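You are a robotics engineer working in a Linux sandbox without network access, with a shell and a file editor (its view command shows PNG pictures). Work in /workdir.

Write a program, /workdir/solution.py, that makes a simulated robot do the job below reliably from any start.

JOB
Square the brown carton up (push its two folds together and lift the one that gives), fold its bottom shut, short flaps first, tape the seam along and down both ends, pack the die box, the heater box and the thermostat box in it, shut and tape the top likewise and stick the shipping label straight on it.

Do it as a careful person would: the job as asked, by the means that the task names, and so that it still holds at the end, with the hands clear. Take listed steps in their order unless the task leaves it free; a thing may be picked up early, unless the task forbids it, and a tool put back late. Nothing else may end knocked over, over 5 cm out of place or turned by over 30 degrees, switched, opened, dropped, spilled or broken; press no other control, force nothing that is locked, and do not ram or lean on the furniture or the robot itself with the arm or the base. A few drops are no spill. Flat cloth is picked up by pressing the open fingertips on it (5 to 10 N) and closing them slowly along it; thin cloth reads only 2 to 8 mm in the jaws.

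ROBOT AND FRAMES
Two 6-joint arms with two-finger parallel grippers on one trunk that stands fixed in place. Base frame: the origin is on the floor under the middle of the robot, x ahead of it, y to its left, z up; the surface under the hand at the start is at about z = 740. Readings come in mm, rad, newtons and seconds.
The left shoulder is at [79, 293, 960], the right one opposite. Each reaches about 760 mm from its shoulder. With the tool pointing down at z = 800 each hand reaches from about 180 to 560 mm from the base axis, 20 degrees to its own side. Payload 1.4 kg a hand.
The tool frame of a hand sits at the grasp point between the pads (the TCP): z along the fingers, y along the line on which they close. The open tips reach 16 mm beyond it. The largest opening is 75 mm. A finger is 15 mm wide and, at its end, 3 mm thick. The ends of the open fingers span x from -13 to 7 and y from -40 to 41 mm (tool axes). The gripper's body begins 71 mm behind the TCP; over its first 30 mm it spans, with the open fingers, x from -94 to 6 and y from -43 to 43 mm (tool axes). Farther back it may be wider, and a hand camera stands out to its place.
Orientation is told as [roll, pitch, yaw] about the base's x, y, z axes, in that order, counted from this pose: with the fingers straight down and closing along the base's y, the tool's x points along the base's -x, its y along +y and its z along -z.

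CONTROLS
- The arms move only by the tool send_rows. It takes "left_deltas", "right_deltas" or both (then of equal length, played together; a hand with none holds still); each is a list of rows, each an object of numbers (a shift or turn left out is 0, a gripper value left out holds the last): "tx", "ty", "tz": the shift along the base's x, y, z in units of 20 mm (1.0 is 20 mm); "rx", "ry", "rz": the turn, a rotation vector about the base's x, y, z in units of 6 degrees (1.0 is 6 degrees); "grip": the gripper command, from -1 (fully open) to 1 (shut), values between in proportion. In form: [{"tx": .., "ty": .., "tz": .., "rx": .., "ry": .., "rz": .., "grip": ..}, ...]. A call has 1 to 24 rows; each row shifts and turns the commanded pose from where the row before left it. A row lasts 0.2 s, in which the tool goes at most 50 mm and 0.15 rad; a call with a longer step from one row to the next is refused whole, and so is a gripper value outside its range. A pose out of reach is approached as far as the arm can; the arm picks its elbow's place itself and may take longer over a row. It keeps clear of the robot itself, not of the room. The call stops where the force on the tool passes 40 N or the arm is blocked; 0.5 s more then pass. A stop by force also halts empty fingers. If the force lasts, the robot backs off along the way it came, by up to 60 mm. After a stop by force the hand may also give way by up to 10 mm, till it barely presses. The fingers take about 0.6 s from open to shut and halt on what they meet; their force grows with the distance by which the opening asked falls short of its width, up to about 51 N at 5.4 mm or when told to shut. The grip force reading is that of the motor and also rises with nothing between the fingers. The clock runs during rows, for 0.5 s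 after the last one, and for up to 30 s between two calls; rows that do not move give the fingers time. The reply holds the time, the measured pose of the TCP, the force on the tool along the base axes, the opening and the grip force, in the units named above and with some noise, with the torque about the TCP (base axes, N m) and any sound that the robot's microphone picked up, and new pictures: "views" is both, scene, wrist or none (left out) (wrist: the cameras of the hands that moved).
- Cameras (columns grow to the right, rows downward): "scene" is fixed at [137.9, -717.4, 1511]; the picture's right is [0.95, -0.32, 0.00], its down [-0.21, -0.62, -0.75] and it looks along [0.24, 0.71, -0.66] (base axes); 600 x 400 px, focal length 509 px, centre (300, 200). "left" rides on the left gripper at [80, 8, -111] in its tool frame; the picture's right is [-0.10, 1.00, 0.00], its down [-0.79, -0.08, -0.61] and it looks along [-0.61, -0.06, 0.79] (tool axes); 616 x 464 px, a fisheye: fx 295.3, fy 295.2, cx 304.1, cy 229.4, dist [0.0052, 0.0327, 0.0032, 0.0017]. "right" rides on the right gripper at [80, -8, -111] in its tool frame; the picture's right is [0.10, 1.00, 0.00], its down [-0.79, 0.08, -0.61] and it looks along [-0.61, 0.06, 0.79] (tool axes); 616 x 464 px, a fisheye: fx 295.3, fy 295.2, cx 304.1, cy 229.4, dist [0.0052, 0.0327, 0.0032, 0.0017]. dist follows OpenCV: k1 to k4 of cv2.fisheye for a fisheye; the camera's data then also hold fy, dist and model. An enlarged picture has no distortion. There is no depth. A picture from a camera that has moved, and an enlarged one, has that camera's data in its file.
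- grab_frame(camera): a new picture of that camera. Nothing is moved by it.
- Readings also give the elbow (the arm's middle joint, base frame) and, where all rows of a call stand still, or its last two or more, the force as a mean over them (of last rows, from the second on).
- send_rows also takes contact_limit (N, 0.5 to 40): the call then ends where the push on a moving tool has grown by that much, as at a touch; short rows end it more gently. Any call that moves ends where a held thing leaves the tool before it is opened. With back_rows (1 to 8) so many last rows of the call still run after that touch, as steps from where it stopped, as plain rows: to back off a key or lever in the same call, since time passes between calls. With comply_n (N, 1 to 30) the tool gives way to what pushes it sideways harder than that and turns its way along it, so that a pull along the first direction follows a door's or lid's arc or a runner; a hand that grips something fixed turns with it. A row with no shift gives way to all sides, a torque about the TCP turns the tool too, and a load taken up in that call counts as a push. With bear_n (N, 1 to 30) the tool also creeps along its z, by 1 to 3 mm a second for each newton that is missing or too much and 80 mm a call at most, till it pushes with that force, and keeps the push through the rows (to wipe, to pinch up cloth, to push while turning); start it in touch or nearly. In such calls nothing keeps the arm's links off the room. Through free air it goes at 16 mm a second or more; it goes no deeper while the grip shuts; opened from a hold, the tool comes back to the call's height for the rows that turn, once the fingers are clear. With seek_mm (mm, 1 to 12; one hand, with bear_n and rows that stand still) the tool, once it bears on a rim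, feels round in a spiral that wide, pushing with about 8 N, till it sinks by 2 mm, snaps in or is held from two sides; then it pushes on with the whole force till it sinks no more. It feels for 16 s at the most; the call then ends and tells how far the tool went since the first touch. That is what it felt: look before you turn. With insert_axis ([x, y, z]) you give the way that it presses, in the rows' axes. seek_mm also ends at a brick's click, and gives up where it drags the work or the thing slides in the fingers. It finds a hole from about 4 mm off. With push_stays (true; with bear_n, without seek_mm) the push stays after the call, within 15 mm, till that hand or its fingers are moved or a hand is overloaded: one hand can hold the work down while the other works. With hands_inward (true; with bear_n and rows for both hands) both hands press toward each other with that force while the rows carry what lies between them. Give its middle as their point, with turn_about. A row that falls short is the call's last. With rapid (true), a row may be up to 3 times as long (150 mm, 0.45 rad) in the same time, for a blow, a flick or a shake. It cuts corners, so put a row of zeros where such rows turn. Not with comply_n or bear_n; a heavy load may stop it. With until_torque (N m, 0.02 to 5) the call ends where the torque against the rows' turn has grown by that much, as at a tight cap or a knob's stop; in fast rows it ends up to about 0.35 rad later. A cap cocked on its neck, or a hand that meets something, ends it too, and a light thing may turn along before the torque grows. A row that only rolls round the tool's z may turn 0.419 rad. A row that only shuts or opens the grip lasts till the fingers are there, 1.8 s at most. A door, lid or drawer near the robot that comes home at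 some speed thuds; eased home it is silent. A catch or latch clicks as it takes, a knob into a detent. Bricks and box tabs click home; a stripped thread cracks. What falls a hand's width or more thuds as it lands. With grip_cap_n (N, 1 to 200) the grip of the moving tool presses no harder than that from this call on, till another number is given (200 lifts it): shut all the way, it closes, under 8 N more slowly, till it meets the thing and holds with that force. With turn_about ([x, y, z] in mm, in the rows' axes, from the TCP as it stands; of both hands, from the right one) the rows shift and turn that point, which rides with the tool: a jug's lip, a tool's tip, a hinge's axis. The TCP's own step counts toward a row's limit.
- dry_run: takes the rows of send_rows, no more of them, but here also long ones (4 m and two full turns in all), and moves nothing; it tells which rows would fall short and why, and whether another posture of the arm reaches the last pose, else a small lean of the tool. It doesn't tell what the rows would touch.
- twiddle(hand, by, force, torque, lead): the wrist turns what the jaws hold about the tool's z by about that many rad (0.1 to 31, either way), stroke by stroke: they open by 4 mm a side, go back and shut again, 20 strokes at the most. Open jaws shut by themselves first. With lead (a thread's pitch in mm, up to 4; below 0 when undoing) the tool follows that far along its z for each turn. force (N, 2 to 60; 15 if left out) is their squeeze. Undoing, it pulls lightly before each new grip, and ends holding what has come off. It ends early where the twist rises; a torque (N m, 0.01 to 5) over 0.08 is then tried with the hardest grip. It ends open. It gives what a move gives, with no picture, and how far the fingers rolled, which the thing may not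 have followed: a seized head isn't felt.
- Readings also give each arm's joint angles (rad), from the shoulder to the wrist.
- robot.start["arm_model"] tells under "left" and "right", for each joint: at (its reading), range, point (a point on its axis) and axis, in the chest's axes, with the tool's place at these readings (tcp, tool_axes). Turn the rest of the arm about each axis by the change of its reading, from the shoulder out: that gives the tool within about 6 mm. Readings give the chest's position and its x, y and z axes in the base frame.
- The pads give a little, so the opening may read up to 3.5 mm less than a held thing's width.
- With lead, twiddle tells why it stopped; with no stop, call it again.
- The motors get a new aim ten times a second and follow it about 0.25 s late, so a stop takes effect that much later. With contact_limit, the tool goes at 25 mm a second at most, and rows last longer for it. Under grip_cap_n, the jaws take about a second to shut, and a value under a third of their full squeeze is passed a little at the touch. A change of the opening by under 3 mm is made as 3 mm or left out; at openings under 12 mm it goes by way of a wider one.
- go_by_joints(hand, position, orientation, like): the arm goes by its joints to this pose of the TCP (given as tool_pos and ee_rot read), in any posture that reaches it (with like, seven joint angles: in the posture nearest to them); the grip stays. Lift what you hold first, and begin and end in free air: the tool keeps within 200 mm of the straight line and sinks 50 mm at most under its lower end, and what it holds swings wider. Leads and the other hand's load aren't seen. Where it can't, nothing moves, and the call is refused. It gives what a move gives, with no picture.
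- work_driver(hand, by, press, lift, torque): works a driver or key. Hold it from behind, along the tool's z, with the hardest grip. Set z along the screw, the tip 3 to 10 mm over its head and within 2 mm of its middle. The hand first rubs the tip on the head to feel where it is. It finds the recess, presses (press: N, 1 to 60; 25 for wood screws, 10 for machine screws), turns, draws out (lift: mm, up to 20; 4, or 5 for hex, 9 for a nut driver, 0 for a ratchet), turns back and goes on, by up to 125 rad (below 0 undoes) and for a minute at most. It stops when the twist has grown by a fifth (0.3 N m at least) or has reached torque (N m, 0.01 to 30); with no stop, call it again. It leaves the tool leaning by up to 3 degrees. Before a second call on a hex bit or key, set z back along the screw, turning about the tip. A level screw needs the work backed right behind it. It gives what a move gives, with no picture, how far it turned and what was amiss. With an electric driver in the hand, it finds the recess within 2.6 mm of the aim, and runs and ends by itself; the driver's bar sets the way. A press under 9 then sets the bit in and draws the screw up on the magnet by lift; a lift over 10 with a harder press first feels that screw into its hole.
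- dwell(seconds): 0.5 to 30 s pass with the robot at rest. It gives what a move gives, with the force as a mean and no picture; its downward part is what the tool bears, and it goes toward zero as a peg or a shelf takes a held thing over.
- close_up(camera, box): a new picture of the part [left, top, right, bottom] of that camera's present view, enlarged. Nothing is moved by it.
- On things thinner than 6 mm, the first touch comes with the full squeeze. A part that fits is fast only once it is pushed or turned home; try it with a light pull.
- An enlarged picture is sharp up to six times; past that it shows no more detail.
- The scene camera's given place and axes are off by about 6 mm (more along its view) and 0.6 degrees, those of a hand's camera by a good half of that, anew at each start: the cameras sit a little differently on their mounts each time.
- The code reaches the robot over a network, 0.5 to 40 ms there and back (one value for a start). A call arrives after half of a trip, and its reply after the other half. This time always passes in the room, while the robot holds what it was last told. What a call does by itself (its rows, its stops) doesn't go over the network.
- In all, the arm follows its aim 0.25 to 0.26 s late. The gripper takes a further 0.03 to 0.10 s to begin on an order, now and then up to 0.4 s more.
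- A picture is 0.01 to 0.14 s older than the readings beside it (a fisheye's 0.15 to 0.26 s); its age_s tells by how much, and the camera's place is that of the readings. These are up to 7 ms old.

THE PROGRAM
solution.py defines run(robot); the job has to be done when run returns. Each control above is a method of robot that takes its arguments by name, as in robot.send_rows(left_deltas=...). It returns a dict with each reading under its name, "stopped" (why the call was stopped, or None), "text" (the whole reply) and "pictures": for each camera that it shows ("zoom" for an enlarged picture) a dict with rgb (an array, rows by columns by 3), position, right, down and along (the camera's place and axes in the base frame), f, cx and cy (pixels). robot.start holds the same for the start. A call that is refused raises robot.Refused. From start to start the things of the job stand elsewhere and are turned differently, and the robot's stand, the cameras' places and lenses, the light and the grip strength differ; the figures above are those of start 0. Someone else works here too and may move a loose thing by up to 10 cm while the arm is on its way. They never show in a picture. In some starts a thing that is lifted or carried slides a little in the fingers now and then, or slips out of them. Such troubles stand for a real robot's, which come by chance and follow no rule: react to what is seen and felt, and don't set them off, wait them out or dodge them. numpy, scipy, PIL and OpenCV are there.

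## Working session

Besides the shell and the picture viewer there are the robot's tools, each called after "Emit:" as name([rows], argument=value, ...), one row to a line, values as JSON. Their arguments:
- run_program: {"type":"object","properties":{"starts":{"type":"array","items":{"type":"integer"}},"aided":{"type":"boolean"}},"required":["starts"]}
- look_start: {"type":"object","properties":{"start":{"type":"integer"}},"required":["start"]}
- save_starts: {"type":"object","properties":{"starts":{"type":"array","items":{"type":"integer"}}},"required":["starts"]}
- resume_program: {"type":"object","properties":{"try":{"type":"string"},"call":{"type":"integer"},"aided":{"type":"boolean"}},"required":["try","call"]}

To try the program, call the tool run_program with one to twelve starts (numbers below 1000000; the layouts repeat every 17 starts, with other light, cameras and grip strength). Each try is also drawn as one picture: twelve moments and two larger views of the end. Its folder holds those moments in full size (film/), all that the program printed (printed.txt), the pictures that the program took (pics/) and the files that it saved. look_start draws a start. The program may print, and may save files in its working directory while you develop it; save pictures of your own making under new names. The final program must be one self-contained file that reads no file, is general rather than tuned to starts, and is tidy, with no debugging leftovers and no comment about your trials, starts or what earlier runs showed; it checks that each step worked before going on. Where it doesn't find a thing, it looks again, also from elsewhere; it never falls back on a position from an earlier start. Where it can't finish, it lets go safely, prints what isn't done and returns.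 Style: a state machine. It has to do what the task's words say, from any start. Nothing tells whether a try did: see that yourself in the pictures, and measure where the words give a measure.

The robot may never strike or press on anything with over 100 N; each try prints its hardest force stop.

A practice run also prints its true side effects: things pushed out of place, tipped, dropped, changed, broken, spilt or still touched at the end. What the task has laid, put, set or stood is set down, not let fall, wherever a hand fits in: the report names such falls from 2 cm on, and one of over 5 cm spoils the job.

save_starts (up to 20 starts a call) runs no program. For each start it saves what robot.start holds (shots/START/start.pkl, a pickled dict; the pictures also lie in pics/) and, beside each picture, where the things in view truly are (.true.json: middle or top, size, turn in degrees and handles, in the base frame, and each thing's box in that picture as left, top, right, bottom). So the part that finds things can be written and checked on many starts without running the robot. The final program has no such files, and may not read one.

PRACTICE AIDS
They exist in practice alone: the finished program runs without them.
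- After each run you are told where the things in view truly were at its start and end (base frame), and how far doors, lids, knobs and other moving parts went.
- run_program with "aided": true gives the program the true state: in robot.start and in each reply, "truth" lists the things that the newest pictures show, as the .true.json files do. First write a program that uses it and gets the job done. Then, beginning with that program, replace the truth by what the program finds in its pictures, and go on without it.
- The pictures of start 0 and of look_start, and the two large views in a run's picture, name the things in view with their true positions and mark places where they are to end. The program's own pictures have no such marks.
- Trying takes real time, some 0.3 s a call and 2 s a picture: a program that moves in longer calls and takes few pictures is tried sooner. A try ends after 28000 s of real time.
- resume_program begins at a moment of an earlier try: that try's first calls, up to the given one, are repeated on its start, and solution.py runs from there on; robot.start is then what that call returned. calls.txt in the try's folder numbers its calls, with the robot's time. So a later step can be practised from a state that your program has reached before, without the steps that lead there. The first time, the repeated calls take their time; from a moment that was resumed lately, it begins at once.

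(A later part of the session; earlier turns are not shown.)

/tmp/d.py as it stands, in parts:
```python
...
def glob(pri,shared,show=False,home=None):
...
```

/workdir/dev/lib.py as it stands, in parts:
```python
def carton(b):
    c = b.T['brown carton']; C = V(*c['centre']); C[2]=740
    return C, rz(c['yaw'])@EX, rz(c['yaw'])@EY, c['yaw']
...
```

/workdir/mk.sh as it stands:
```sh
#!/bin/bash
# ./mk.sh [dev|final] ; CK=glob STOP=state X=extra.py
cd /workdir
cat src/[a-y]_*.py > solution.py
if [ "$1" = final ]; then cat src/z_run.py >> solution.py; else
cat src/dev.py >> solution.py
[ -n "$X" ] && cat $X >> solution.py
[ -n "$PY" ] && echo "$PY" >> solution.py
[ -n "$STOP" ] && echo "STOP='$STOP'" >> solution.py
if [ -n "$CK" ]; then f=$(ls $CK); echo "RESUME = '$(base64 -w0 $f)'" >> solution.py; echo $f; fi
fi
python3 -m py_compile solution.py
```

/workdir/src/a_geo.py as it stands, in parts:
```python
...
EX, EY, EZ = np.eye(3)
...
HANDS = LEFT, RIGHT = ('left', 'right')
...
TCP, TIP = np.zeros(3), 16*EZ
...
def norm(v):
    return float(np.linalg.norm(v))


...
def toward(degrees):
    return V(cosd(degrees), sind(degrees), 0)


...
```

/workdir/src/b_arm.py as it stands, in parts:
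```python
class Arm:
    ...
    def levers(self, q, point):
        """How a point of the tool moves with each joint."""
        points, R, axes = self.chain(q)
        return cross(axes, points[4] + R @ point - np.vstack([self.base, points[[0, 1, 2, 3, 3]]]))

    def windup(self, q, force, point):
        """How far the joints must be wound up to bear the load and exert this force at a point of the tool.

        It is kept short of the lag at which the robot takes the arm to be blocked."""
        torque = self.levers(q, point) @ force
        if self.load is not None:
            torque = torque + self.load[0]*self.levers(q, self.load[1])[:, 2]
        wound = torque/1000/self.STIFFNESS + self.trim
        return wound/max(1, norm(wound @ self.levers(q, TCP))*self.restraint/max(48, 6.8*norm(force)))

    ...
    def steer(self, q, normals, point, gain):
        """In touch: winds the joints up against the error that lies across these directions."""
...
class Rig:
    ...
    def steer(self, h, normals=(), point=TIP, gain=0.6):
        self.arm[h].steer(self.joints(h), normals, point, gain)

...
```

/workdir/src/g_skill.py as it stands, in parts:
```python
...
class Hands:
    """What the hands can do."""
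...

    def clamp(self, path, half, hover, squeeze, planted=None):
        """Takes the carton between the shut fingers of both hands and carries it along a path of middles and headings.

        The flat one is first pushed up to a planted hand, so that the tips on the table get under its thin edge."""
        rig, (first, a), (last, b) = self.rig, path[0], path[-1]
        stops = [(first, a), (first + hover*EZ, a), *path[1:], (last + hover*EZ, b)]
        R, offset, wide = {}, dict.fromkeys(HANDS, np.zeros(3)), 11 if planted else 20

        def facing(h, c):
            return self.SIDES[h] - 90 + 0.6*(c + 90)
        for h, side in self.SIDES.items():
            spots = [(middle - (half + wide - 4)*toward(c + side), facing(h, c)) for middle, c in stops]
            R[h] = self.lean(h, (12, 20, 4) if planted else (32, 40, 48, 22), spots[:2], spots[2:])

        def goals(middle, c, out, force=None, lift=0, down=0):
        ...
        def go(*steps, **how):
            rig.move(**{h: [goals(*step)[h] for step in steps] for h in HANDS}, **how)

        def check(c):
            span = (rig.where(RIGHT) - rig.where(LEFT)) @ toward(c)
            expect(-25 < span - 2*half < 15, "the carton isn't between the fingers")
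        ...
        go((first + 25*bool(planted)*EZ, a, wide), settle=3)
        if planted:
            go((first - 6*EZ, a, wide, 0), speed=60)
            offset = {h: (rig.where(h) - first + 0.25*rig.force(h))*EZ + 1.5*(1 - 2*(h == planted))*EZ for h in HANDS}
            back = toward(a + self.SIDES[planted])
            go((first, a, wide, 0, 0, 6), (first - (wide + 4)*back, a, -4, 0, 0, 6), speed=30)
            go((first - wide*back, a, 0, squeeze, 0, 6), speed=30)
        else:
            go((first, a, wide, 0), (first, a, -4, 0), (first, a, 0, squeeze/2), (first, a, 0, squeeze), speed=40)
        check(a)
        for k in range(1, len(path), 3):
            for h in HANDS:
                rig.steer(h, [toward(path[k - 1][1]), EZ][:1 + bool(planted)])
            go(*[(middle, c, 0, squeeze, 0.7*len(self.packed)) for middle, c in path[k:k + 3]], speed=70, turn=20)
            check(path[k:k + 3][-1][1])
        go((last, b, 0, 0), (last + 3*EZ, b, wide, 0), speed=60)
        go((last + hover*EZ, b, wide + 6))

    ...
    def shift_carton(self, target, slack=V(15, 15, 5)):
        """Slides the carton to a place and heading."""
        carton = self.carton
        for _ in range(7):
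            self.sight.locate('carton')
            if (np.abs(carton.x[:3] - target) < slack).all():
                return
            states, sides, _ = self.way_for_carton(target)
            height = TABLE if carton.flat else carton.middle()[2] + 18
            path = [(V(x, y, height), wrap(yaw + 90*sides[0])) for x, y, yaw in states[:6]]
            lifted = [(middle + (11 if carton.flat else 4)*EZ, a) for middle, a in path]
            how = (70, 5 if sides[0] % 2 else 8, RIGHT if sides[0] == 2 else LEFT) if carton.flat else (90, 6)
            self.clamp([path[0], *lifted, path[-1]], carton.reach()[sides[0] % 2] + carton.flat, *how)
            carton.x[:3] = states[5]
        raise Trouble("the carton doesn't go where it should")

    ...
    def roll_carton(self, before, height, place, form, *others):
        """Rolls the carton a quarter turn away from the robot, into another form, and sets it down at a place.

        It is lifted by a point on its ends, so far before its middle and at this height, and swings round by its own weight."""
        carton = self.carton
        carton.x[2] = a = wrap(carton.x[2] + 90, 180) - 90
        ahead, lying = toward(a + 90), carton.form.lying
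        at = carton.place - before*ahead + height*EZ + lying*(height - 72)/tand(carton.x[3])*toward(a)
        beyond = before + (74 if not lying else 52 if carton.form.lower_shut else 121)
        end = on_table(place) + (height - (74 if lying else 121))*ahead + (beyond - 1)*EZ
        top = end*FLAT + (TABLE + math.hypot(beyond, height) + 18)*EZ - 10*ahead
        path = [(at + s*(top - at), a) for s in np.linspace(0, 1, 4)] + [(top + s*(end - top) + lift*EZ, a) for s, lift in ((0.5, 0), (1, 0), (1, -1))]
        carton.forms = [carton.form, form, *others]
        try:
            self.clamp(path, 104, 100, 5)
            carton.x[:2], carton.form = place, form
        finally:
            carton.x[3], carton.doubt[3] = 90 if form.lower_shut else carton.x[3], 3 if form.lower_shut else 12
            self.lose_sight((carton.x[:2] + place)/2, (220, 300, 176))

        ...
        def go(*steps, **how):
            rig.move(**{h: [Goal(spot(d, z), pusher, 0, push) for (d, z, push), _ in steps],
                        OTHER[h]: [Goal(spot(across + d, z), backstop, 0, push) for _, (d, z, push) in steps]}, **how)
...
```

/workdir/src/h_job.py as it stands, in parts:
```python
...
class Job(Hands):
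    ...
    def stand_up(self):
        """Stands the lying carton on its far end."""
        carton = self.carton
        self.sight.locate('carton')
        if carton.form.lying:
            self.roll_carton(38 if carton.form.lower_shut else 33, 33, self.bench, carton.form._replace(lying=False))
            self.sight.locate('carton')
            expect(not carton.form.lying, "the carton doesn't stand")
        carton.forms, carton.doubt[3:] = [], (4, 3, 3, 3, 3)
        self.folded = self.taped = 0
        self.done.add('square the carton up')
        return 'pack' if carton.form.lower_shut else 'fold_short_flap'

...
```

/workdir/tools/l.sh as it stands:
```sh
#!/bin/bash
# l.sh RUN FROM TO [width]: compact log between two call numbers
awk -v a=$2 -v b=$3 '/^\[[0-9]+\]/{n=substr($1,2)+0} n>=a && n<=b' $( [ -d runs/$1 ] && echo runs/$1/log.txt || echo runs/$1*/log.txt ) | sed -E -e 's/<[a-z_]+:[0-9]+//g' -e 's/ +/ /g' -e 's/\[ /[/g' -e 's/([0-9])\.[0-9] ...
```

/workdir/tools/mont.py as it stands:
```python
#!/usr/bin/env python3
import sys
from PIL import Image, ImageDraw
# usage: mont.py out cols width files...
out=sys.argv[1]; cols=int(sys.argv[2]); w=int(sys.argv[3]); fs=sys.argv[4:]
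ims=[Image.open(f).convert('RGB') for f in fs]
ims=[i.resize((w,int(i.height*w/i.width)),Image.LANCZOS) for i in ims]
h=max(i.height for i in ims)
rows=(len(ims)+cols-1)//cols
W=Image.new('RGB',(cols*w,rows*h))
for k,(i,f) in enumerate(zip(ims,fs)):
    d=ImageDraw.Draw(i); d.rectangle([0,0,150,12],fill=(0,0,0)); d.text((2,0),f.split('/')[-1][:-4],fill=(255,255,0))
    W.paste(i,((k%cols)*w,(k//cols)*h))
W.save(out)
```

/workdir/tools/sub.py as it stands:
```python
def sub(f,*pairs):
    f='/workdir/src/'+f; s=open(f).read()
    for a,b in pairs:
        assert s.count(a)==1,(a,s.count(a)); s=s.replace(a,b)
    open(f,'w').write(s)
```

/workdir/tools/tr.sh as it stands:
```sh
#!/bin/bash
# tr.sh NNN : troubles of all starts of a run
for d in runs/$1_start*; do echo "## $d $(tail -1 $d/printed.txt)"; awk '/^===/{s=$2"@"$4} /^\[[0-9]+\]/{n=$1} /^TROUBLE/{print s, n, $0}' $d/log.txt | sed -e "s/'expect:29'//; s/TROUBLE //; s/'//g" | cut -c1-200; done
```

Emit:
run_program(starts=[13,14,15,16], aided=true)

```text
start 13: the program ran to its end; ended at 1154 s after 769 calls; force stops 0; side effects: none; picture: runs/085_start13/film.png
truly, at the start (base frame, mm): brown carton middle [409.0, -108.0, 742.0], turned -75.0 degrees; die box middle [382.0, 92.0, 760.0], turned -169.0 degrees; brown carton inside top [366.0, -120.0, 813.0], turned -75.0 degrees; heater box middle [477.0, 218.0, 758.0], turned 117.0 degrees; thermostat box middle [521.0, 88.0, 759.0], turned -83.0 degrees; shipping label middle [693.0, 125.0, 815.0], turned -100.0 degrees; brown carton left bottom flap middle [322.0, -100.0, 748.0], turned to 0.0 degrees (shut 90.0, open 0.0); brown carton front bottom flap middle [326.0, -130.0, 742.0], turned to 0.0 degrees (shut 90.0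, open 0.0); brown carton left wall middle [402.0, -79.0, 748.0], turned to 2.0 degrees (shut 90.0, open 0.0); brown carton back bottom flap middle [362.0, -265.0, 751.0], turned to 0.0 degrees (shut 90.0, open 0.0); brown carton back wall middle [445.0, -243.0, 751.0], turned to 178.0 degrees (shut 90.0, open 0.0); brown carton left top flap middle [481.0, -58.0, 748.0], turned to 0.0 degrees (shut 90.0, open 0.0); brown carton front top flap middle [493.0, -86.0, 742.0], turned to 0.0 degrees (shut 90.0, open 0.0); brown carton back top flap middle [529.0, -221.0, 751.0], turned to 0.0 degrees (shut 90.0, open 0.0)
truly, at the end (base frame, mm): brown carton middle [494.0, -122.0, 792.0], turned -90.0 degrees; shipping label middle [393.0, -131.0, 846.0], turned 179.0 degrees; red tape gun middle [543.0, -482.0, 769.0], turned 17.0 degrees; brown carton right wall middle [421.0, -224.0, 792.0], turned to 89.3 degrees (shut 90.0, open 0.0); brown carton right top flap middle [421.0, -188.0, 839.0], turned to 89.9 degrees (shut 90.0, open 0.0); brown carton front top flap middle [458.0, -122.0, 843.0], turned to 90.2 degrees (shut 90.0, open 0.0); brown carton back top flap middle [386.0, -123.0, 843.0], turned to 89.7 degrees (shut 90.0, open 0.0); brown carton front bottom flap middle [458.0, -122.0, 742.0], turned to 90.0 degrees (shut 90.0, open 0.0); brown carton back bottom flap middle [386.0, -123.0, 742.0], turned to 90.0 degrees (shut 90.0, open 0.0); brown carton back wall middle [350.0, -122.0, 792.0], turned to 90.7 degrees (shut 90.0, open 0.0)
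truly, parts that move: brown carton left bottom flap turns from 90 (shut) to 0 (open) degrees: 0 at the start, 0 to 141.3 on the way, 89.7 at the end; brown carton front bottom flap turns from 90 (shut) to 0 (open) degrees: 0 at the start, 0 to 90.4 on the way, 90 at the end; brown carton left wall turns from 90 (shut) to 0 (open) degrees: 2 at the start, 2 to 135 on the way, 89.3 at the end; brown carton back bottom flap turns from 90 (shut) to 0 (open) degrees: 0 at the start, -0.9 to 90.3 on the way, 90 at the end; brown carton back wall turns from 90 (shut) to 0 (open) degrees: 178 at the start, 45 to 178 on the way, 90.7 at the end; brown carton left top flap turns from 90 (shut) to 0 (open) degrees: 0 at the start, 0 to 138.5 on the way, 89.9 at the end; brown carton front top flap turns from 90 (shut) to 0 (open) degrees: 0 at the start, -1.3 to 90.4 on the way, 90.2 at the end; brown carton back top flap turns from 90 (shut) to 0 (open) degrees: 0 at the start, 0 to 90.3 on the way, 89.7 at the end
The job is done.
calls 769 t 1154

start 14: the program ran to its end; ended at 1187 s after 760 calls; force stops 0; side effects: none; picture: runs/085_start14/film.png
truly, at the start (base frame, mm): die box middle [263.0, 126.0, 760.0], turned -93.0 degrees; brown carton inside top [371.0, -52.0, 813.0], turned -128.0 degrees; heater box middle [386.0, 138.0, 758.0], turned 60.0 degrees; thermostat box middle [355.0, 311.0, 759.0], turned 38.0 degrees; shipping label middle [520.0, 193.0, 815.0], turned -103.0 degrees; brown carton front bottom flap middle [338.0, -26.0, 742.0], turned to 0.0 degrees (shut 90.0, open 0.0); brown carton left bottom flap middle [360.0, -5.0, 748.0], turned to 0.0 degrees (shut 90.0, open 0.0); brown carton back bottom flap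 middle [252.0, -136.0, 751.0], turned to 0.0 degrees (shut 90.0, open 0.0); brown carton left wall middle [425.0, -56.0, 748.0], turned to 2.0 degrees (shut 90.0, open 0.0); brown carton back wall middle [320.0, -190.0, 751.0], turned to 178.0 degrees (shut 90.0, open 0.0); brown carton front top flap middle [474.0, -133.0, 742.0], turned to 0.0 degrees (shut 90.0, open 0.0); brown carton left top flap middle [490.0, -107.0, 748.0], turned to 0.0 degrees (shut 90.0, open 0.0); brown carton back top flap middle [388.0, -243.0, 751.0], turned to 0.0 degrees (shut 90.0, open 0.0); label feeder middle [545.0, 187.0, 777.0], turned -103.0 degrees; leaflet middle [686.0, -141.0, 873.0], turned -91.0 degrees
truly, at the end (base frame, mm): brown carton middle [463.0, -115.0, 792.0], turned -90.0 degrees; shipping label middle [362.0, -125.0, 845.0], turned 178.0 degrees; red tape gun middle [486.0, -467.0, 769.0], turned 8.0 degrees
truly, parts that move: brown carton front bottom flap turns from 90 (shut) to 0 (open) degrees: 0 at the start, 0 to 90.4 on the way, 90 at the end; brown carton left bottom flap turns from 90 (shut) to 0 (open) degrees: 0 at the start, 0 to 140.4 on the way, 89.7 at the end; brown carton back bottom flap turns from 90 (shut) to 0 (open) degrees: 0 at the start, -0.2 to 90.3 on the way, 90 at the end; brown carton left wall turns from 90 (shut) to 0 (open) degrees: 2 at the start, 2 to 135 on the way, 89.2 at the end; brown carton back wall turns from 90 (shut) to 0 (open) degrees: 178 at the start, 45 to 178 on the way, 90.8 at the end; brown carton front top flap turns from 90 (shut) to 0 (open) degrees: 0 at the start, -2.1 to 90.4 on the way, 90.2 at the end; brown carton left top flap turns from 90 (shut) to 0 (open) degrees: 0 at the start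, 0 to 138.5 on the way, 90 at the end; brown carton back top flap turns from 90 (shut) to 0 (open) degrees: 0 at the start, 0 to 90.4 on the way, 90.3 at the end
fold long flap: the left and right hand was stopped: stopped in row 7 (left hand): the arm was blocked (hand on something outside); the commanded pose is now the measured one
fold long flap: the left and right hand was stopped: stopped in row 7 (left hand): the arm was blocked (hand on something outside); the commanded pose is now the measured one
The job is done.
calls 760 t 1187

start 15: the program ran to its end; ended at 1112 s after 683 calls; force stops 0; side effects: sc carton back is still touched; sc carton front top is still touched; picture: runs/085_start15/film.png
truly, at the start (base frame, mm): brown carton middle [337.0, -79.0, 742.0], turned -123.0 degrees; die box middle [240.0, 128.0, 760.0], turned -69.0 degrees; brown carton inside top [300.0, -55.0, 813.0], turned -123.0 degrees; heater box middle [310.0, 338.0, 758.0], turned 105.0 degrees; thermostat box middle [362.0, 154.0, 759.0], turned 119.0 degrees; shipping label middle [481.0, 168.0, 815.0], turned -89.0 degrees; brown carton left bottom flap middle [284.0, -9.0, 748.0], turned to 0.0 degrees (shut 90.0, open 0.0); brown carton front bottom flap middle [265.0, -32.0, 742.0], turned to 0.0 degrees (shut 90.0, open 0.0); brown carton left wall middle [353.0, -54.0, 748.0], turned to 2.0 degrees (shut 90.0, open 0.0); brown carton back bottom flap middle [188.0, -149.0, 751.0], turned to 0.0 degrees (shut 90.0, open 0.0); brown carton back wall middle [261.0, -196.0, 751.0], turned to 178.0 degrees (shut 90.0, open 0.0); brown carton left top flap middle [422.0, -99.0, 748.0], turned to 0.0 degrees (shut 90.0, open 0.0);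 brown carton front top flap middle [409.0, -126.0, 742.0], turned to 0.0 degrees (shut 90.0, open 0.0); brown carton right wall middle [244.0, -222.0, 744.0], turned to 2.0 degrees (shut 90.0, open 0.0); brown carton back top flap middle [333.0, -243.0, 751.0], turned to 0.0 degrees (shut 90.0, open 0.0); brown carton right top flap middle [313.0, -266.0, 744.0], turned to -0.0 degrees (shut 90.0, open 0.0)
truly, at the end (base frame, mm): brown carton middle [340.0, -175.0, 792.0], turned 133.0 degrees; die box middle [396.0, -63.0, 773.0], turned 135.0 degrees; shipping label middle [468.0, 220.0, 815.0], turned -121.0 degrees; brown carton front top flap middle [346.0, -169.0, 878.0], turned to 13.7 degrees (shut 90.0, open 0.0); brown carton back wall middle [442.0, -75.0, 792.0], turned to 91.3 degrees (shut 90.0, open 0.0); brown carton back top flap middle [442.0, -75.0, 879.0], turned to 0.9 degrees (shut 90.0, open 0.0); brown carton right top flap middle [345.0, -75.0, 849.0], turned to 74.1 degrees (shut 90.0, open 0.0); brown carton left top flap middle [436.0, -174.0, 843.0], turned to 83.7 degrees (shut 90.0, open 0.0); brown carton right wall middle [321.0, -51.0, 792.0], turned to 88.7 degrees (shut 90.0, open 0.0); brown carton right bottom flap middle [346.0, -76.0, 745.0], turned to 89.7 degrees (shut 90.0, open 0.0); brown carton left wall middle [461.0, -199.0, 792.0], turned to 88.7 degrees (shut 90.0, open 0.0); leaflet middle [700.0, -55.0, 873.0], turned -92.0 degrees; label feeder middle [490.0, 207.0, 777.0], turned -121.0 degrees; red tape gun middle [379.0, -508.0, 769.0], turned 44.0 degrees
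truly, parts that move: brown carton left bottom flap turns from 90 (shut) to 0 (open) degrees: 0 at the start, 0 to 140.8 on the way, 89.7 at the end; brown carton front bottom flap turns from 90 (shut) to 0 (open) degrees: 0 at the start, 0 to 90.4 on the way, 90 at the end; brown carton left wall turns from 90 (shut) to 0 (open) degrees: 2 at the start, 2 to 135 on the way, 88.7 at the end; brown carton back bottom flap turns from 90 (shut) to 0 (open) degrees: 0 at the start, 0 to 90.3 on the way, 90 at the end; brown carton back wall turns from 90 (shut) to 0 (open) degrees: 178 at the start, 45 to 178 on the way, 91.3 at the end; brown carton left top flap turns from 90 (shut) to 0 (open) degrees: 0 at the start, 0 to 138.5 on the way, 83.7 at the end; brown carton front top flap turns from 90 (shut) to 0 (open) degrees: 0 at the start, -2.2 to 14.2 on the way, 13.7 at the end; brown carton right wall turns from 90 (shut) to 0 (open) degrees: 2 at the start, 2 to 135 on the way, 88.7 at the end
pack: the left hand was stopped: stopped in row 6 (left hand): the held thing left the tool; the commanded pose is now the measured one
pack: the heater box isn't in the fingers
pack: the left hand was stopped: stopped in row 7 (left hand): the held thing left the tool; the commanded pose is now the measured one
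fold long flap: the flap doesn't give
fold long flap: the flap doesn't give
fold long flap: the flap doesn't give
Not done: shut the top, tape the top, stick the label on straight, put the tape gun back
calls 683 t 1112

start 16: the program ran to its end; ended at 685 s after 436 calls; force stops 0; side effects: none; picture: runs/085_start16/film.png
truly, at the start (base frame, mm): brown carton middle [350.0, -191.0, 742.0], turned -90.0 degrees; die box middle [265.0, 36.0, 760.0], turned 179.0 degrees; brown carton inside top [306.0, -191.0, 813.0], turned -90.0 degrees; heater box middle [318.0, 165.0, 758.0], turned -80.0 degrees; thermostat box middle [375.0, -19.0, 759.0], turned -168.0 degrees; shipping label middle [455.0, 161.0, 815.0], turned -82.0 degrees; brown carton left bottom flap middle [268.0, -161.0, 748.0], turned to 0.0 degrees (shut 90.0, open 0.0); brown carton left wall middle [350.0, -161.0, 748.0], turned to 2.0 degrees (shut 90.0, open 0.0); brown carton front bottom flap middle [264.0, -191.0, 742.0], turned to 0.0 degrees (shut 90.0, open 0.0); label feeder middle [480.0, 165.0, 777.0], turned -82.0 degrees; brown carton left top flap middle [433.0, -160.0, 748.0], turned to 0.0 degrees (shut 90.0, open 0.0); brown carton front top flap middle [437.0, -190.0, 742.0], turned to 0.0 degrees (shut 90.0, open 0.0); brown carton back bottom flap middle [265.0, -331.0, 751.0], turned to 0.0 degrees (shut 90.0, open 0.0); brown carton back wall middle [351.0, -331.0, 751.0], turned to 178.0 degrees (shut 90.0, open 0.0); brown carton right bottom flap middle [269.0, -361.0, 744.0], turned to -0.0 degrees (shut 90.0, open 0.0); brown carton right wall middle [351.0, -361.0, 744.0], turned to 2.0 degrees (shut 90.0, open 0.0)
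truly, at the end (base frame, mm): brown carton middle [324.0, -29.0, 792.0], turned 43.0 degrees; die box middle [268.0, 55.0, 760.0], turned 177.0 degrees; heater box middle [318.0, 165.0, 758.0], turned -80.0 degrees; thermostat box middle [388.0, 297.0, 759.0], turned -165.0 degrees; shipping label middle [455.0, 161.0, 815.0], turned -82.0 degrees; brown carton front top flap middle [324.0, -29.0, 879.0], turned to 1.0 degrees (shut 90.0, open 0.0); brown carton right top flap middle [448.0, -11.0, 875.0], turned to 1.4 degrees (shut 90.0, open 0.0); brown carton left top flap middle [300.0, -148.0, 875.0], turned to 1.5 degrees (shut 90.0, open 0.0); brown carton front bottom flap middle [348.0, -56.0, 742.0], turned to 90.2 degrees (shut 90.0, open 0.0); brown carton right wall middle [449.0, -11.0, 793.0], turned to 87.9 degrees (shut 90.0, open 0.0); brown carton left wall middle [299.0, -150.0, 793.0], turned to 87.9 degrees (shut 90.0, open 0.0); brown carton back top flap middle [424.0, -131.0, 880.0], turned to 1.0 degrees (shut 90.0, open 0.0); brown carton right bottom flap middle [424.0, -36.0, 746.0], turned to 89.9 degrees (shut 90.0, open 0.0); brown carton back bottom flap middle [401.0, -105.0, 742.0], turned to 89.6 degrees (shut 90.0, open 0.0); brown carton back wall middle [425.0, -131.0, 793.0], turned to 92.1 degrees (shut 90.0, open 0.0); label feeder middle [480.0, 165.0, 777.0], turned -82.0 degrees
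truly, parts that move: brown carton left bottom flap turns from 90 (shut) to 0 (open) degrees: 0 at the start, 0 to 141.2 on the way, 89.9 at the end; brown carton left wall turns from 90 (shut) to 0 (open) degrees: 2 at the start, 2 to 135 on the way, 87.9 at the end; brown carton front bottom flap turns from 90 (shut) to 0 (open) degrees: 0 at the start, -0.2 to 90.4 on the way, 90.2 at the end; brown carton left top flap turns from 90 (shut) to 0 (open) degrees: 0 at the start, 0 to 1.8 on the way, 1.5 at the end; brown carton front top flap turns from 90 (shut) to 0 (open) degrees: 0 at the start, -2.5 to 1.8 on the way, 1 at the end; brown carton back bottom flap turns from 90 (shut) to 0 (open) degrees: 0 at the start, -0.8 to 90.3 on the way, 89.6 at the end; brown carton back wall turns from 90 (shut) to 0 (open) degrees: 178 at the start, 45 to 178 on the way, 92.1 at the end; brown carton right bottom flap turns from 90 (shut) to 0 (open) degrees: -0 at the start, -0 to 139.5 on the way, 89.9 at the end
square up: the left and right hand was stopped: stopped in row 5 (left hand): the arm was blocked (hand on something outside); the commanded pose is now the measured one
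stand up: the carton isn't between the fingers
pack: no way to take the die box
pack: no way to take the die box
pack: no way to take the die box
pack: no way to take the die box
Not done: pack the boxes, shut the top, tape the top, stick the label on straight, put the tape gun back
calls 436 t 685
```

```bash
cd /workdir && tools/tr.sh 085 | cut -c1-120; python3 - <<'EOF'
import glob,collections
D=collections.defaultdict(list)
for f in glob.glob('runs/085*/off.txt'):
    for l in open(f):
        n,h,c,d,r,F,b=l.split()
        if b=='1': print('BLOCKED',f,l.strip())
        D[(c,h)].append((int(d),int(r),float(F)))
for k,v in sorted(D.items()):
    v.sort(); print(k,len(v),v[-4:], 'worst', max(v,key=lambda t:t[0]-3.5*t[2]))
EOF
```

```text
## runs/085_start13 calls 769 t 1154
## runs/085_start14 calls 760 t 1187
fold_long_flap@170 [180] the left and right hand was stopped: stopped in row 7 (left hand): the arm was blocked (hand on
fold_long_flap@505 [515] the left and right hand was stopped: stopped in row 7 (left hand): the arm was blocked (hand on
## runs/085_start15 calls 683 t 1112
pack@383 [397] the left hand was stopped: stopped in row 6 (left hand): the held thing left the tool; the commanded pose
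pack@446 [458] the heater box isnt in the fingers [pack:1979, take:1441, grasp:1431]
pack@458 [469] the left hand was stopped: stopped in row 7 (left hand): the held thing left the tool; the commanded pose
fold_long_flap@590 [613] the flap doesnt give [fold_long_flap:1868, fold:1405, ]
fold_long_flap@613 [622] the flap doesnt give [fold_long_flap:1868, fold:1405, ]
fold_long_flap@648 [683] the flap doesnt give [fold_long_flap:1868, fold:1405, ]
## runs/085_start16 calls 436 t 685
square_up@44 [55] the left and right hand was stopped: stopped in row 5 (left hand): the arm was blocked (hand on someth
stand_up@101 [112] the carton isnt between the fingers [stand_up:1829, roll_carton:1363, clamp:1288, check:1271, ]
pack@412 [418] no way to take the die box [pack:1977, ]
pack@418 [424] no way to take the die box [pack:1977, ]
pack@424 [430] no way to take the die box [pack:1977, ]
pack@430 [436] no way to take the die box [pack:1977, ]
BLOCKED runs/085_start14/off.txt 180 left clamp:1287 50 11 0.7 1
BLOCKED runs/085_start14/off.txt 515 left clamp:1287 51 10 0.7 1
BLOCKED runs/085_start16/off.txt 55 left clamp:1287 67 14 0.3 1
('clamp:1280', 'left') 1 [(52, 9, 7.9)] worst (52, 9, 7.9)
('clamp:1282', 'left') 6 [(57, 12, 3.9), (58, 11, 3.3), (60, 12, 2.9), (61, 12, 3.5)] worst (60, 12, 2.9)
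('clamp:1287', 'left') 29 [(63, 12, 6.8), (63, 13, 10.2), (65, 14, 5.5), (67, 14, 0.3)] worst (67, 14, 0.3)
('clamp:1287', 'right') 2 [(50, 11, 6.8), (52, 12, 5.9)] worst (52, 12, 5.9)
('crease_short_flaps:1858', 'left') 2 [(53, 8, 6.4), (53, 8, 6.8)] worst (53, 8, 6.4)
('fold:1404', 'left') 1 [(54, 9, 8.6)] worst (54, 9, 8.6)
('fold:1404', 'right') 3 [(53, 9, 13.6), (55, 10, 13.1), (56, 10, 13.5)] worst (55, 10, 13.1)
('fold:1406', 'left') 6 [(62, 10, 11.8), (69, 11, 14.0), (73, 10, 16.3), (78, 13, 9.1)] worst (78, 13, 9.1)
('fold:1406', 'right') 5 [(52, 9, 18.3), (52, 10, 16.0), (55, 9, 17.5), (60, 10, 15.8)] worst (60, 10, 15.8)
('lift_fold:1797', 'right') 4 [(64, 17, 13.3), (64, 17, 14.7), (66, 17, 13.4), (74, 19, 13.7)] worst (74, 19, 13.7)
('lift_fold:1801', 'right') 8 [(66, 16, 13.0), (68, 16, 14.1), (70, 16, 14.3), (72, 17, 13.6)] worst (72, 17, 13.6)
('pack:1989', 'left') 2 [(299, 50, 0.4), (353, 33, 1.4)] worst (353, 33, 1.4)
('press:1239', 'left') 12 [(88, 13, 19.8), (92, 16, 16.9), (94, 16, 17.6), (97, 17, 17.4)] worst (97, 17, 17.4)
('press:1242', 'left') 12 [(88, 13, 21.9), (92, 16, 17.2), (95, 16, 17.7), (97, 17, 16.3)] worst (97, 17, 16.3)
('tape_end:1900', 'right') 3 [(57, 11, 5.7), (61, 12, 6.5), (62, 12, 4.7)] worst (62, 12, 4.7)
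('tape_end:1902', 'left') 11 [(64, 10, 12.0), (66, 11, 12.7), (67, 10, 11.9), (70, 12, 11.5)] worst (70, 12, 11.5)
('tape_end:1911', 'left') 36 [(76, 12, 18.2), (81, 13, 17.4), (81, 13, 17.8), (81, 13, 19.2)] worst (81, 13, 17.4)
('tape_end:1911', 'right') 3 [(50, 9, 8.8), (50, 9, 9.7), (51, 10, 8.2)] worst (51, 10, 8.2)
('tape_end:1915', 'left') 12 [(88, 13, 21.8), (92, 16, 18.5), (95, 16, 18.6), (97, 17, 17.4)] worst (97, 17, 17.4)
```

```bash
cd /workdir && tools/l.sh 085_start16 101 116 170 | grep -v "^\[.*pic#.*\(left\|right\)"; tools/l.sh 084_start5 156 165 170| grep -v "^\[.*pic#.*\(left\|right\)"; grep -h -A12 "^=== stand_up" runs/085_start13/log.txt | head -14 | tail -8 | sed -E 's/<[a-z_]+:[0-9]+//g; s/ +/ /g' | cut -c1-170
```

```text
[101] pic#26 scene C[387,-137,742]y-90t0 lw=81
 LOCATE carton x=[382 -150 -90 80 0 0 0 0] err=[-4 -2 0 ]
=== stand_up call 101 t174
[102] pic#27 scene C[387,-137,742]y-90t0 lw=81
 LOCATE carton x=[382 -150 -90 80 0 0 0 0] err=[-4 -2 0]
[103] t178 clamp:1272 | l [349 -13 873] e[1 0 0] r1 F[0 -1 2] g0
[104] t182 clamp:1272 | r [348 -273 871] e[-2 0 -1] r1 F[1 0 2] g0
 RECHECK carton x=[382 -151 -89 80 0 0 0 0] err=[-4 -3 0] m0 s0 n40
[108] t184 clamp:1274 | r [352 -268 773] e[2 0 0] r1 F[0 -2 1] g0
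[109] t185 clamp:1274 | l [350 -19 773] e[2 0 0] r1 F[1 0 1] g0
[109] t185 clamp:1274 | l [350 -19 773] e[2 0 0] r1 F[1 0 1] g0 | r [352 -268 773] e[2 0 0] r1 F[-1 0 2] g0
[110] t187 clamp:1282 | l [349 -39 775] e[0 0 1] r0 F[1 2 0] g0 | r [350 -248 775] e[0 0 1] r1 F[-2 -2 0] g0
[111] t190 clamp:1287 | l [334 -35 927] e[0 -14 11] r4 F[1 1 0] g0 | r [331 -220 919] e[-3 9 4 ] r2 F[0 0 -2] g0
[112] t192 clamp:1287 | l [346 -44 907] e[2 -23 15] r6 F[0 0 2] g0 | r [339 -219 895] e[-5 10 3 ] r3 F[-1 0 1] g0
TROUBLE the carton isn't between the fingers ['stand_up:1829', 'roll_carton:1363', 'clamp:1288', 'check:1271', 'expect:29']
=== stand_up call 112 t192
[113] t194 back_off:1509 | l [329 6 992] e[-1 -2 0] r0 F[0 0 -2] g0 | r [318 -290 959] e[2 1 0] r1 F[-1 3 -2] g0
[114] t198 make_way:710<stand_up: | r [193 -586 1229] e[-2 5 5] r1 F[0 -1 -1] g0
[115] pic#30 scene C[339,-157,861]y-62t90 lw=76
 LOCATE carton x=[406 -140 -63 76 0 0 0 0] err=[-4 -1 0]
=== fold_short_flap call 115 t198
[116] pic#31 scene C[339,-157,861]y-62t90 lw=76
 LOCATE carton x=[405 -140 -63 77 0 0 0 0] err=[-4 0 0]
 RECHECK carton x=[395 -87 -89 77 0 0 0 0] err=[-5 0 0] m0 s0 n38
[158] t274 clamp:1273 | l [361 46 772] e[0 0 0] r0 F[-1 1 0] g0 | r [364 -200 773] e[2 1 0] r0 F[2 -2 -2] g0
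[159] t276 clamp:1281 | l [358 27 774] e[-3 1 0] r0 F[0 3 0] g0 | r [358 -179 772] e[-3 3 0] r1 F[0 -2 -2] g0
[160] t279 clamp:1286 | l [332 -27 916] e[-1 -5 0] r1 F[1 0 -2] g0 | r [330 -219 921] e[-4 9 5] r3 F[0 1 -2] g0
[161] t281 clamp:1286 | l [345 -43 910] e[1 -21 17] r6 F[0 0 1] g0 | r [337 -211 899] e[-7 18 7] r5 F[0 -2 2] g0
TROUBLE the carton isn't between the fingers ['stand_up:1828', 'roll_carton:1362', 'clamp:1287', 'check:1270', 'expect:29']
=== stand_up call 161 t281
[162] t283 back_off:1508 | l [327 8 994] e[-3 -1 0] r1 F[-1 0 0] g0 | r [305 -267 969] e[-4 5 -3] r0 F[1 0 -3] g0
[163] pic#31 scene C[335,-144,861]y-68t90 lw=71
 LOCATE carton x=[403 -138 -68 70 0 0 0 0] err=[-4 2 0]
=== fold_short_flap call 163 t283
[164] pic#32 scene C[335,-144,861]y-68t90 lw=71
 LOCATE carton x=[402 -138 -68 71 0 0 0 0] err=[-4 2 0]
[165] t287 clamp:1271 | l [357 -18 970] e[3 -1 0] r0 F[0 0 1] g0 | r [447 -258 986] e[-2 0 17] r2 F[-4 0 -2] g0
 RECHECK carton x=[406. -60. -89. 80. 0. 0. 0. 0.] err=[-2.1 -3.1 1. ] m0.13 s0.63 n36
[126] t199 clamp:1274 | l [370 70 774] e[-0 0.2 0.6] r0 F[ 2 -1 -2] g0 | r [ 377 -177 774] e[3 1 1] r1 F[-2 -0 1] g0
[127] t200 clamp:1274 | r [ 376 -178 773] e[1.6 0.1 0.1] r0 F[-0 0 0] g0
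[127] t200 clamp:1274 | l [370 70 774] e[-0 0.2 0.6] r0 F[ 2 -0 -1] g0 | r [ 376 -178 773] e[1.6 0.1 0.1] r0 F[-0 0 0] g0
[128] t202 clamp:1282 | l [368 52 774] e[-2.2 1.7 1.1] r0 F[0 3 0] g0 | r [ 373 -158 772] e[-1.1 -0.5 -0.8] r0 F[ 0 -3 0] g0
[129] t205 clamp:1287 | l [359 -22 910] e[-3.5 0.1 -5.6] r1 F[-0 6 -2] g0 | r [ 369 -229 917] e[3.1 1.2 1.5] r1 F[ 1 -4 -2] g0
[130] t206 clamp:1287 | l [371 -24 898] e[-1.4 -2.2 5.8] r1 F[-2 5 3] g0 | r [ 377 -229 894] e[1.6 1.1 2.4] r1 F[-0 -4 2] g0
--
```

```bash
cd /workdir && cat > /tmp/e.py <<'EOF'
exec(open('tools/sub.py').read())
sub('b_arm.py',
("return wound/max(1, norm(wound @ self.levers(q, TCP))*self.restraint/max(48, 6.8*norm(force)))",
 "return wound/max(1, norm(wound @ self.levers(q, TCP))/(6.8*norm(force) if norm(force) > 7 else 48/self.restraint))"))
sub('g_skill.py',
("def clamp(self, path, half, hover, squeeze, planted=None):","def clamp(self, path, half, hover, squeeze, planted=None, stride=3, askew=0.0):"),
("""        The flat one is first pushed up to a planted hand, so that the tips on the table get under its thin edge.\"\"\"""",
"""        The flat one is first pushed up to a planted hand, so that the tips on the table get under its thin edge. The hold is
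        checked after each stride of the path; the right hand holds higher than the left one by askew.\"\"\""""),
("R, offset, wide = {}, dict.fromkeys(HANDS, np.zeros(3)), 11 if planted else 20","R, offset, wide = {}, {LEFT: -askew/2*EZ, RIGHT: askew/2*EZ}, 11 if planted else 20"),
("""(first, a, 0, squeeze/2), (first, a, 0, squeeze), speed=40)
        check(a)
        for k in range(1, len(path), 3):
            for h in HANDS:
                rig.steer(h, [toward(path[k - 1][1]), EZ][:1 + bool(planted)])
            go(*[(middle, c, 0, squeeze, 0.7*len(self.packed)) for middle, c in path[k:k + 3]], speed=70, turn=20)
            check(path[k:k + 3][-1][1])
        go((last, b, 0, 0), (last + 3*EZ, b, wide, 0), speed=60)
""","""(first, a, 0, squeeze/2), speed=40)
        steps = [(middle, c, 0, squeeze, 0.7*len(self.packed)) for middle, c in path] + [(last, b, 0, 0)]
        for k in range(0, len(steps), stride):
            c = steps[max(0, k - 1)][1]
            check(c)
            for h in HANDS:
                rig.steer(h, [toward(c), EZ][:1 + bool(planted)])
            go(*steps[k:k + stride], speed=70, turn=20)
        go((last + 3*EZ, b, wide, 0), speed=60)
"""),
("if carton.flat else (90, 6)","if carton.flat else (90, 6, None, 9)"),
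("self.clamp(path, 104, 100, 5)","self.clamp(path, 104, 100, 5, stride=4, askew=0 if form.lower_shut else 7)"))
EOF
python3 /tmp/e.py; cat > /tmp/x.py <<'EOF'
SNAP=('roll_carton',)
_c=Hands.clamp
def _clamp(s,*a,**k):
    k['stride']=1; k['askew']=0; return _c(s,*a,**k)
Hands.clamp=_clamp
def caller(skip=()):
    return '<'.join(f'{f.name}:{f.lineno}' for f in traceback.extract_stack()[:-2][::-1] if f.name in ('clamp','roll_carton'))
EOF
CK='runs/085_start16/ck_0101_stand_up*' STOP=fold_short_flap X=/tmp/x.py PY="MAXT=1" ./mk.sh
```

```text
runs/085_start16/ck_0101_stand_up.pkl
```

Emit:
resume_program(try="085_start16", call=101, aided=true)

```text
start 16: the program ran to its end; ended at 192 s after 21 calls; force stops 0; side effects: sc carton left bottom is still touched; sc carton front bottom is still touched; picture: runs/086_start16/film.png
truly, at the start (base frame, mm): brown carton middle [350.0, -191.0, 742.0], turned -90.0 degrees; die box middle [265.0, 36.0, 760.0], turned 179.0 degrees; brown carton inside top [306.0, -191.0, 813.0], turned -90.0 degrees; heater box middle [318.0, 165.0, 758.0], turned -80.0 degrees; thermostat box middle [375.0, -19.0, 759.0], turned -168.0 degrees; shipping label middle [455.0, 161.0, 815.0], turned -82.0 degrees; brown carton left bottom flap middle [268.0, -161.0, 748.0], turned to 0.0 degrees (shut 90.0, open 0.0); brown carton left wall middle [350.0, -161.0, 748.0], turned to 2.0 degrees (shut 90.0, open 0.0); brown carton front bottom flap middle [264.0, -191.0, 742.0], turned to 0.0 degrees (shut 90.0, open 0.0); label feeder middle [480.0, 165.0, 777.0], turned -82.0 degrees; brown carton left top flap middle [433.0, -160.0, 748.0], turned to 0.0 degrees (shut 90.0, open 0.0); brown carton front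 top flap middle [437.0, -190.0, 742.0], turned to 0.0 degrees (shut 90.0, open 0.0); brown carton back bottom flap middle [265.0, -331.0, 751.0], turned to 0.0 degrees (shut 90.0, open 0.0); brown carton back wall middle [351.0, -331.0, 751.0], turned to 178.0 degrees (shut 90.0, open 0.0); brown carton right bottom flap middle [269.0, -361.0, 744.0], turned to -0.0 degrees (shut 90.0, open 0.0); brown carton right wall middle [351.0, -361.0, 744.0], turned to 2.0 degrees (shut 90.0, open 0.0)
truly, at the end (base frame, mm): brown carton middle [329.0, -150.0, 861.0], turned -67.0 degrees; die box middle [265.0, 36.0, 760.0], turned 179.0 degrees; brown carton inside top [395.0, -122.0, 906.0], turned -67.0 degrees; heater box middle [318.0, 165.0, 758.0], turned -80.0 degrees; shipping label middle [455.0, 161.0, 815.0], turned -82.0 degrees; brown carton left bottom flap middle [361.0, -45.0, 944.0], turned to 0.2 degrees (shut 90.0, open 0.0); brown carton left wall middle [361.0, -45.0, 861.0], turned to 75.6 degrees (shut 90.0, open 0.0); brown carton front bottom flap middle [330.0, -150.0, 948.0], turned to 0.7 degrees (shut 90.0, open 0.0); brown carton right bottom flap middle [439.0, -232.0, 944.0], turned to 0.0 degrees (shut 90.0, open 0.0); brown carton right wall middle [440.0, -232.0, 861.0], turned to 75.6 degrees (shut 90.0, open 0.0); brown carton left top flap middle [361.0, -45.0, 779.0], turned to 0.0 degrees (shut 90.0, open 0.0); brown carton back bottom flap middle [471.0, -127.0, 948.0], turned to 0.1 degrees (shut 90.0, open 0.0); brown carton front top flap middle [329.0, -150.0, 775.0], turned to 0.1 degrees (shut 90.0, open 0.0); brown carton right top flap middle [439.0, -232.0, 779.0], turned to 0.1 degrees (shut 90.0, open 0.0); brown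 carton back wall middle [471.0, -127.0, 861.0], turned to 104.4 degrees (shut 90.0, open 0.0); brown carton back top flap middle [471.0, -127.0, 775.0], turned to 0.2 degrees (shut 90.0, open 0.0)
truly, parts that move: brown carton left bottom flap turns from 90 (shut) to 0 (open) degrees: 0 at the start, 0 to 0.2 on the way, 0.2 at the end; brown carton left wall turns from 90 (shut) to 0 (open) degrees: 2 at the start, 2 to 135 on the way, 75.6 at the end; brown carton front bottom flap turns from 90 (shut) to 0 (open) degrees: 0 at the start, 0 to 0.7 on the way, 0.7 at the end; brown carton left top flap turns from 90 (shut) to 0 (open) degrees: 0 at the start, 0 to 0 on the way, 0 at the end; brown carton front top flap turns from 90 (shut) to 0 (open) degrees: 0 at the start, 0 to 0.2 on the way, 0.1 at the end; brown carton back bottom flap turns from 90 (shut) to 0 (open) degrees: 0 at the start, 0 to 0.1 on the way, 0.1 at the end; brown carton back wall turns from 90 (shut) to 0 (open) degrees: 178 at the start, 45 to 178 on the way, 104.4 at the end; brown carton right bottom flap turns from 90 (shut) to 0 (open) degrees: -0 at the start, -0 to -0 on the way, 0 at the end
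stand up: the carton isn't between the fingers
Not done: square the carton up, fold the bottom shut, tape the bottom, pack the boxes, shut the top, tape the top, stick the label on straight, put the tape gun back
calls 122 t 192
```

```bash
cd /workdir && tools/l.sh 086_start16 108 125 170; P=runs/086_start16/pics; python3 tools/mont.py /tmp/m.png 4 400 $(ls $P/*zoom.png | tail -8)
```

```text
[108] pic#5 right lw=81
 RECHECK carton x=[381 -151 -90 80 0 0 0 0] err=[-5 -3 0 ] m0 s0 n39
[109] t182 clamp:1275 | l [349 -18 772] e[0 1 -1] r1 F[1 1 2] g0 | r [348 -267 773] e[-2 0 0] r1 F[1 -2 1] g0
[110] pic#6 scene C[387,-137,742]y-90t0 lw=81
[111] t184 clamp:1283 | l [350 -39 775] e[1 0 1] r0 F[1 1 -1] g0 | r [352 -248 774] e[2 -1 0] r1 F[-2 -1 -1] g0
[112] pic#7 scene lw=84
[113] t185 clamp:1290 | l [350 -39 775] e[1 0 2] r0 F[1 2 -1] g0 | r [351 -248 775] e[1 0 1] r0 F[-1 -2 0] g0
[114] pic#8 scene C[387,-139,742]y-89t0 lw=84
[115] t187 clamp:1290 | l [343 -34 816] e[0 0 -4] r0 F[2 4 -2] g0 | r [348 -242 821] e[3 0 0] r0 F[1 -4 -3] g0
[116] pic#9 scene C[371,-135,778]y-88t16 lw=84
[117] t189 clamp:1290 | l [336 -28 866] e[-2 -1 -1] r1 F[0 4 -2] g0 | r [341 -236 868] e[1 0 0] r1 F[-1 -4 -2] g0
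[118] pic#10 scene C[347,-130,821]y-88t38 lw=84
[119] t191 clamp:1290 | l [335 -36 931] e[1 -14 15] r4 F[0 1 -2] g0 | r [327 -220 917] e[-7 9 1] r2 F[0 0 -2] g0
[120] pic#11 scene C[319,-141,861]y-70t90 lw=76
[121] t192 clamp:1290 | l [343 -43 918] e[4 -21 14] r6 F[0 0 2] g0 | r [334 -219 906] e[-5 10 2] r3 F[-1 -2 2] g0
[122] pic#12 scene C[329,-150,861]y-67t90 lw=76
TROUBLE the carton isn't between the fingers ['stand_up:1831', 'roll_carton:1365', '_clamp:2238', 'clamp:1287', 'check:1272', 'expect:29']
=== stand_up call 122 t192
```

View /tmp/m.png

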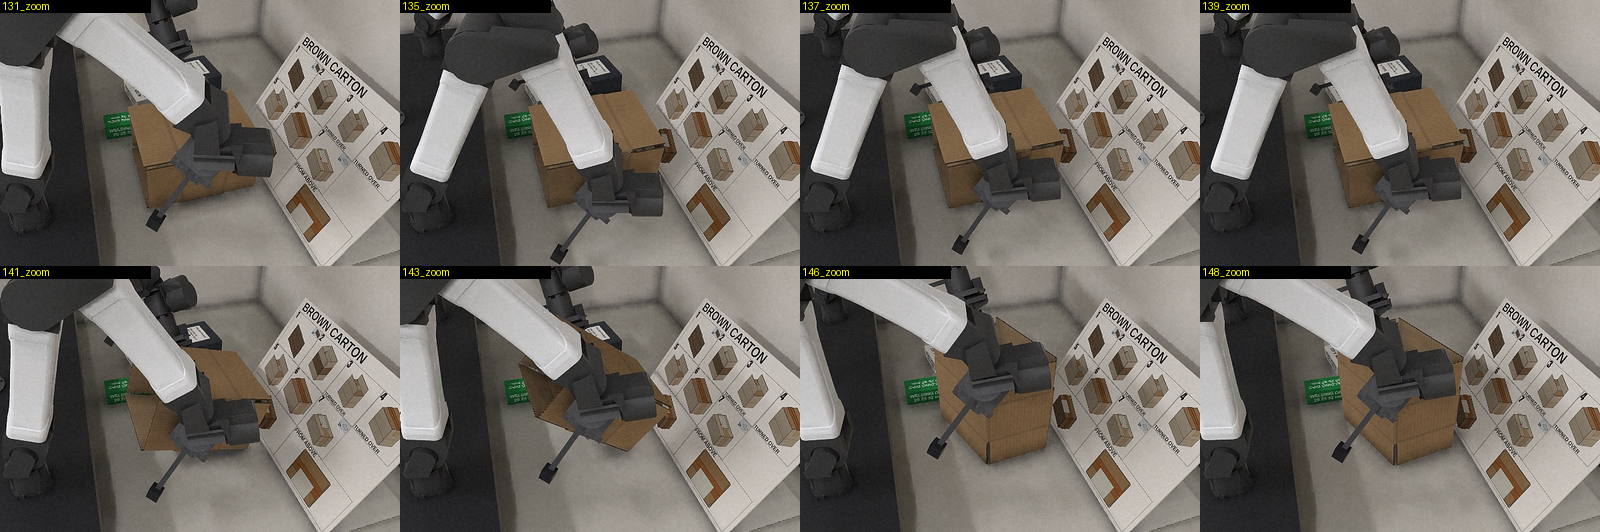

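```bash
cd /workdir && cat > /tmp/e.py <<'EOF'
exec(open('tools/sub.py').read())
sub('g_skill.py',
("def clamp(self, path, half, hover, squeeze, planted=None, stride=3, askew=0.0):","def clamp(self, path, half, hover, squeeze, planted=None, stride=3):"),
("""checked after each stride of the path; the right hand holds higher than the left one by askew.""","checked after each stride of the path."),
("{LEFT: -askew/2*EZ, RIGHT: askew/2*EZ}","dict.fromkeys(HANDS, np.zeros(3))"),
("self.clamp(path, 104, 100, 5, stride=4, askew=0 if form.lower_shut else 7)","self.clamp(path, 104, 100, 5.5 if form.lower_shut else 7, stride=4)"))
sub('h_job.py',
("self.roll_carton(38 if carton.form.lower_shut else 33, 33, self.bench","self.roll_carton(*((38, 33) if carton.form.lower_shut else (28, 44)), self.bench"))
EOF
python3 /tmp/e.py; cat > /tmp/x.py <<'EOF'
SNAP=('roll_carton',)
_c=Hands.clamp
def _clamp(s,*a,**k):
    k['stride']=1; return _c(s,*a,**k)
Hands.clamp=_clamp
def caller(skip=()):
    return '<'.join(f'{f.name}:{f.lineno}' for f in traceback.extract_stack()[:-2][::-1] if f.name in ('clamp','roll_carton'))
EOF
CK='runs/085_start16/ck_0101_stand_up*' STOP=fold_short_flap X=/tmp/x.py PY="MAXT=1" ./mk.sh; sed -i 's/^\(.*\)return {"description.*//' /dev/null
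```

```text
runs/085_start16/ck_0101_stand_up.pklsed: couldn't edit /dev/null: not a regular file
```

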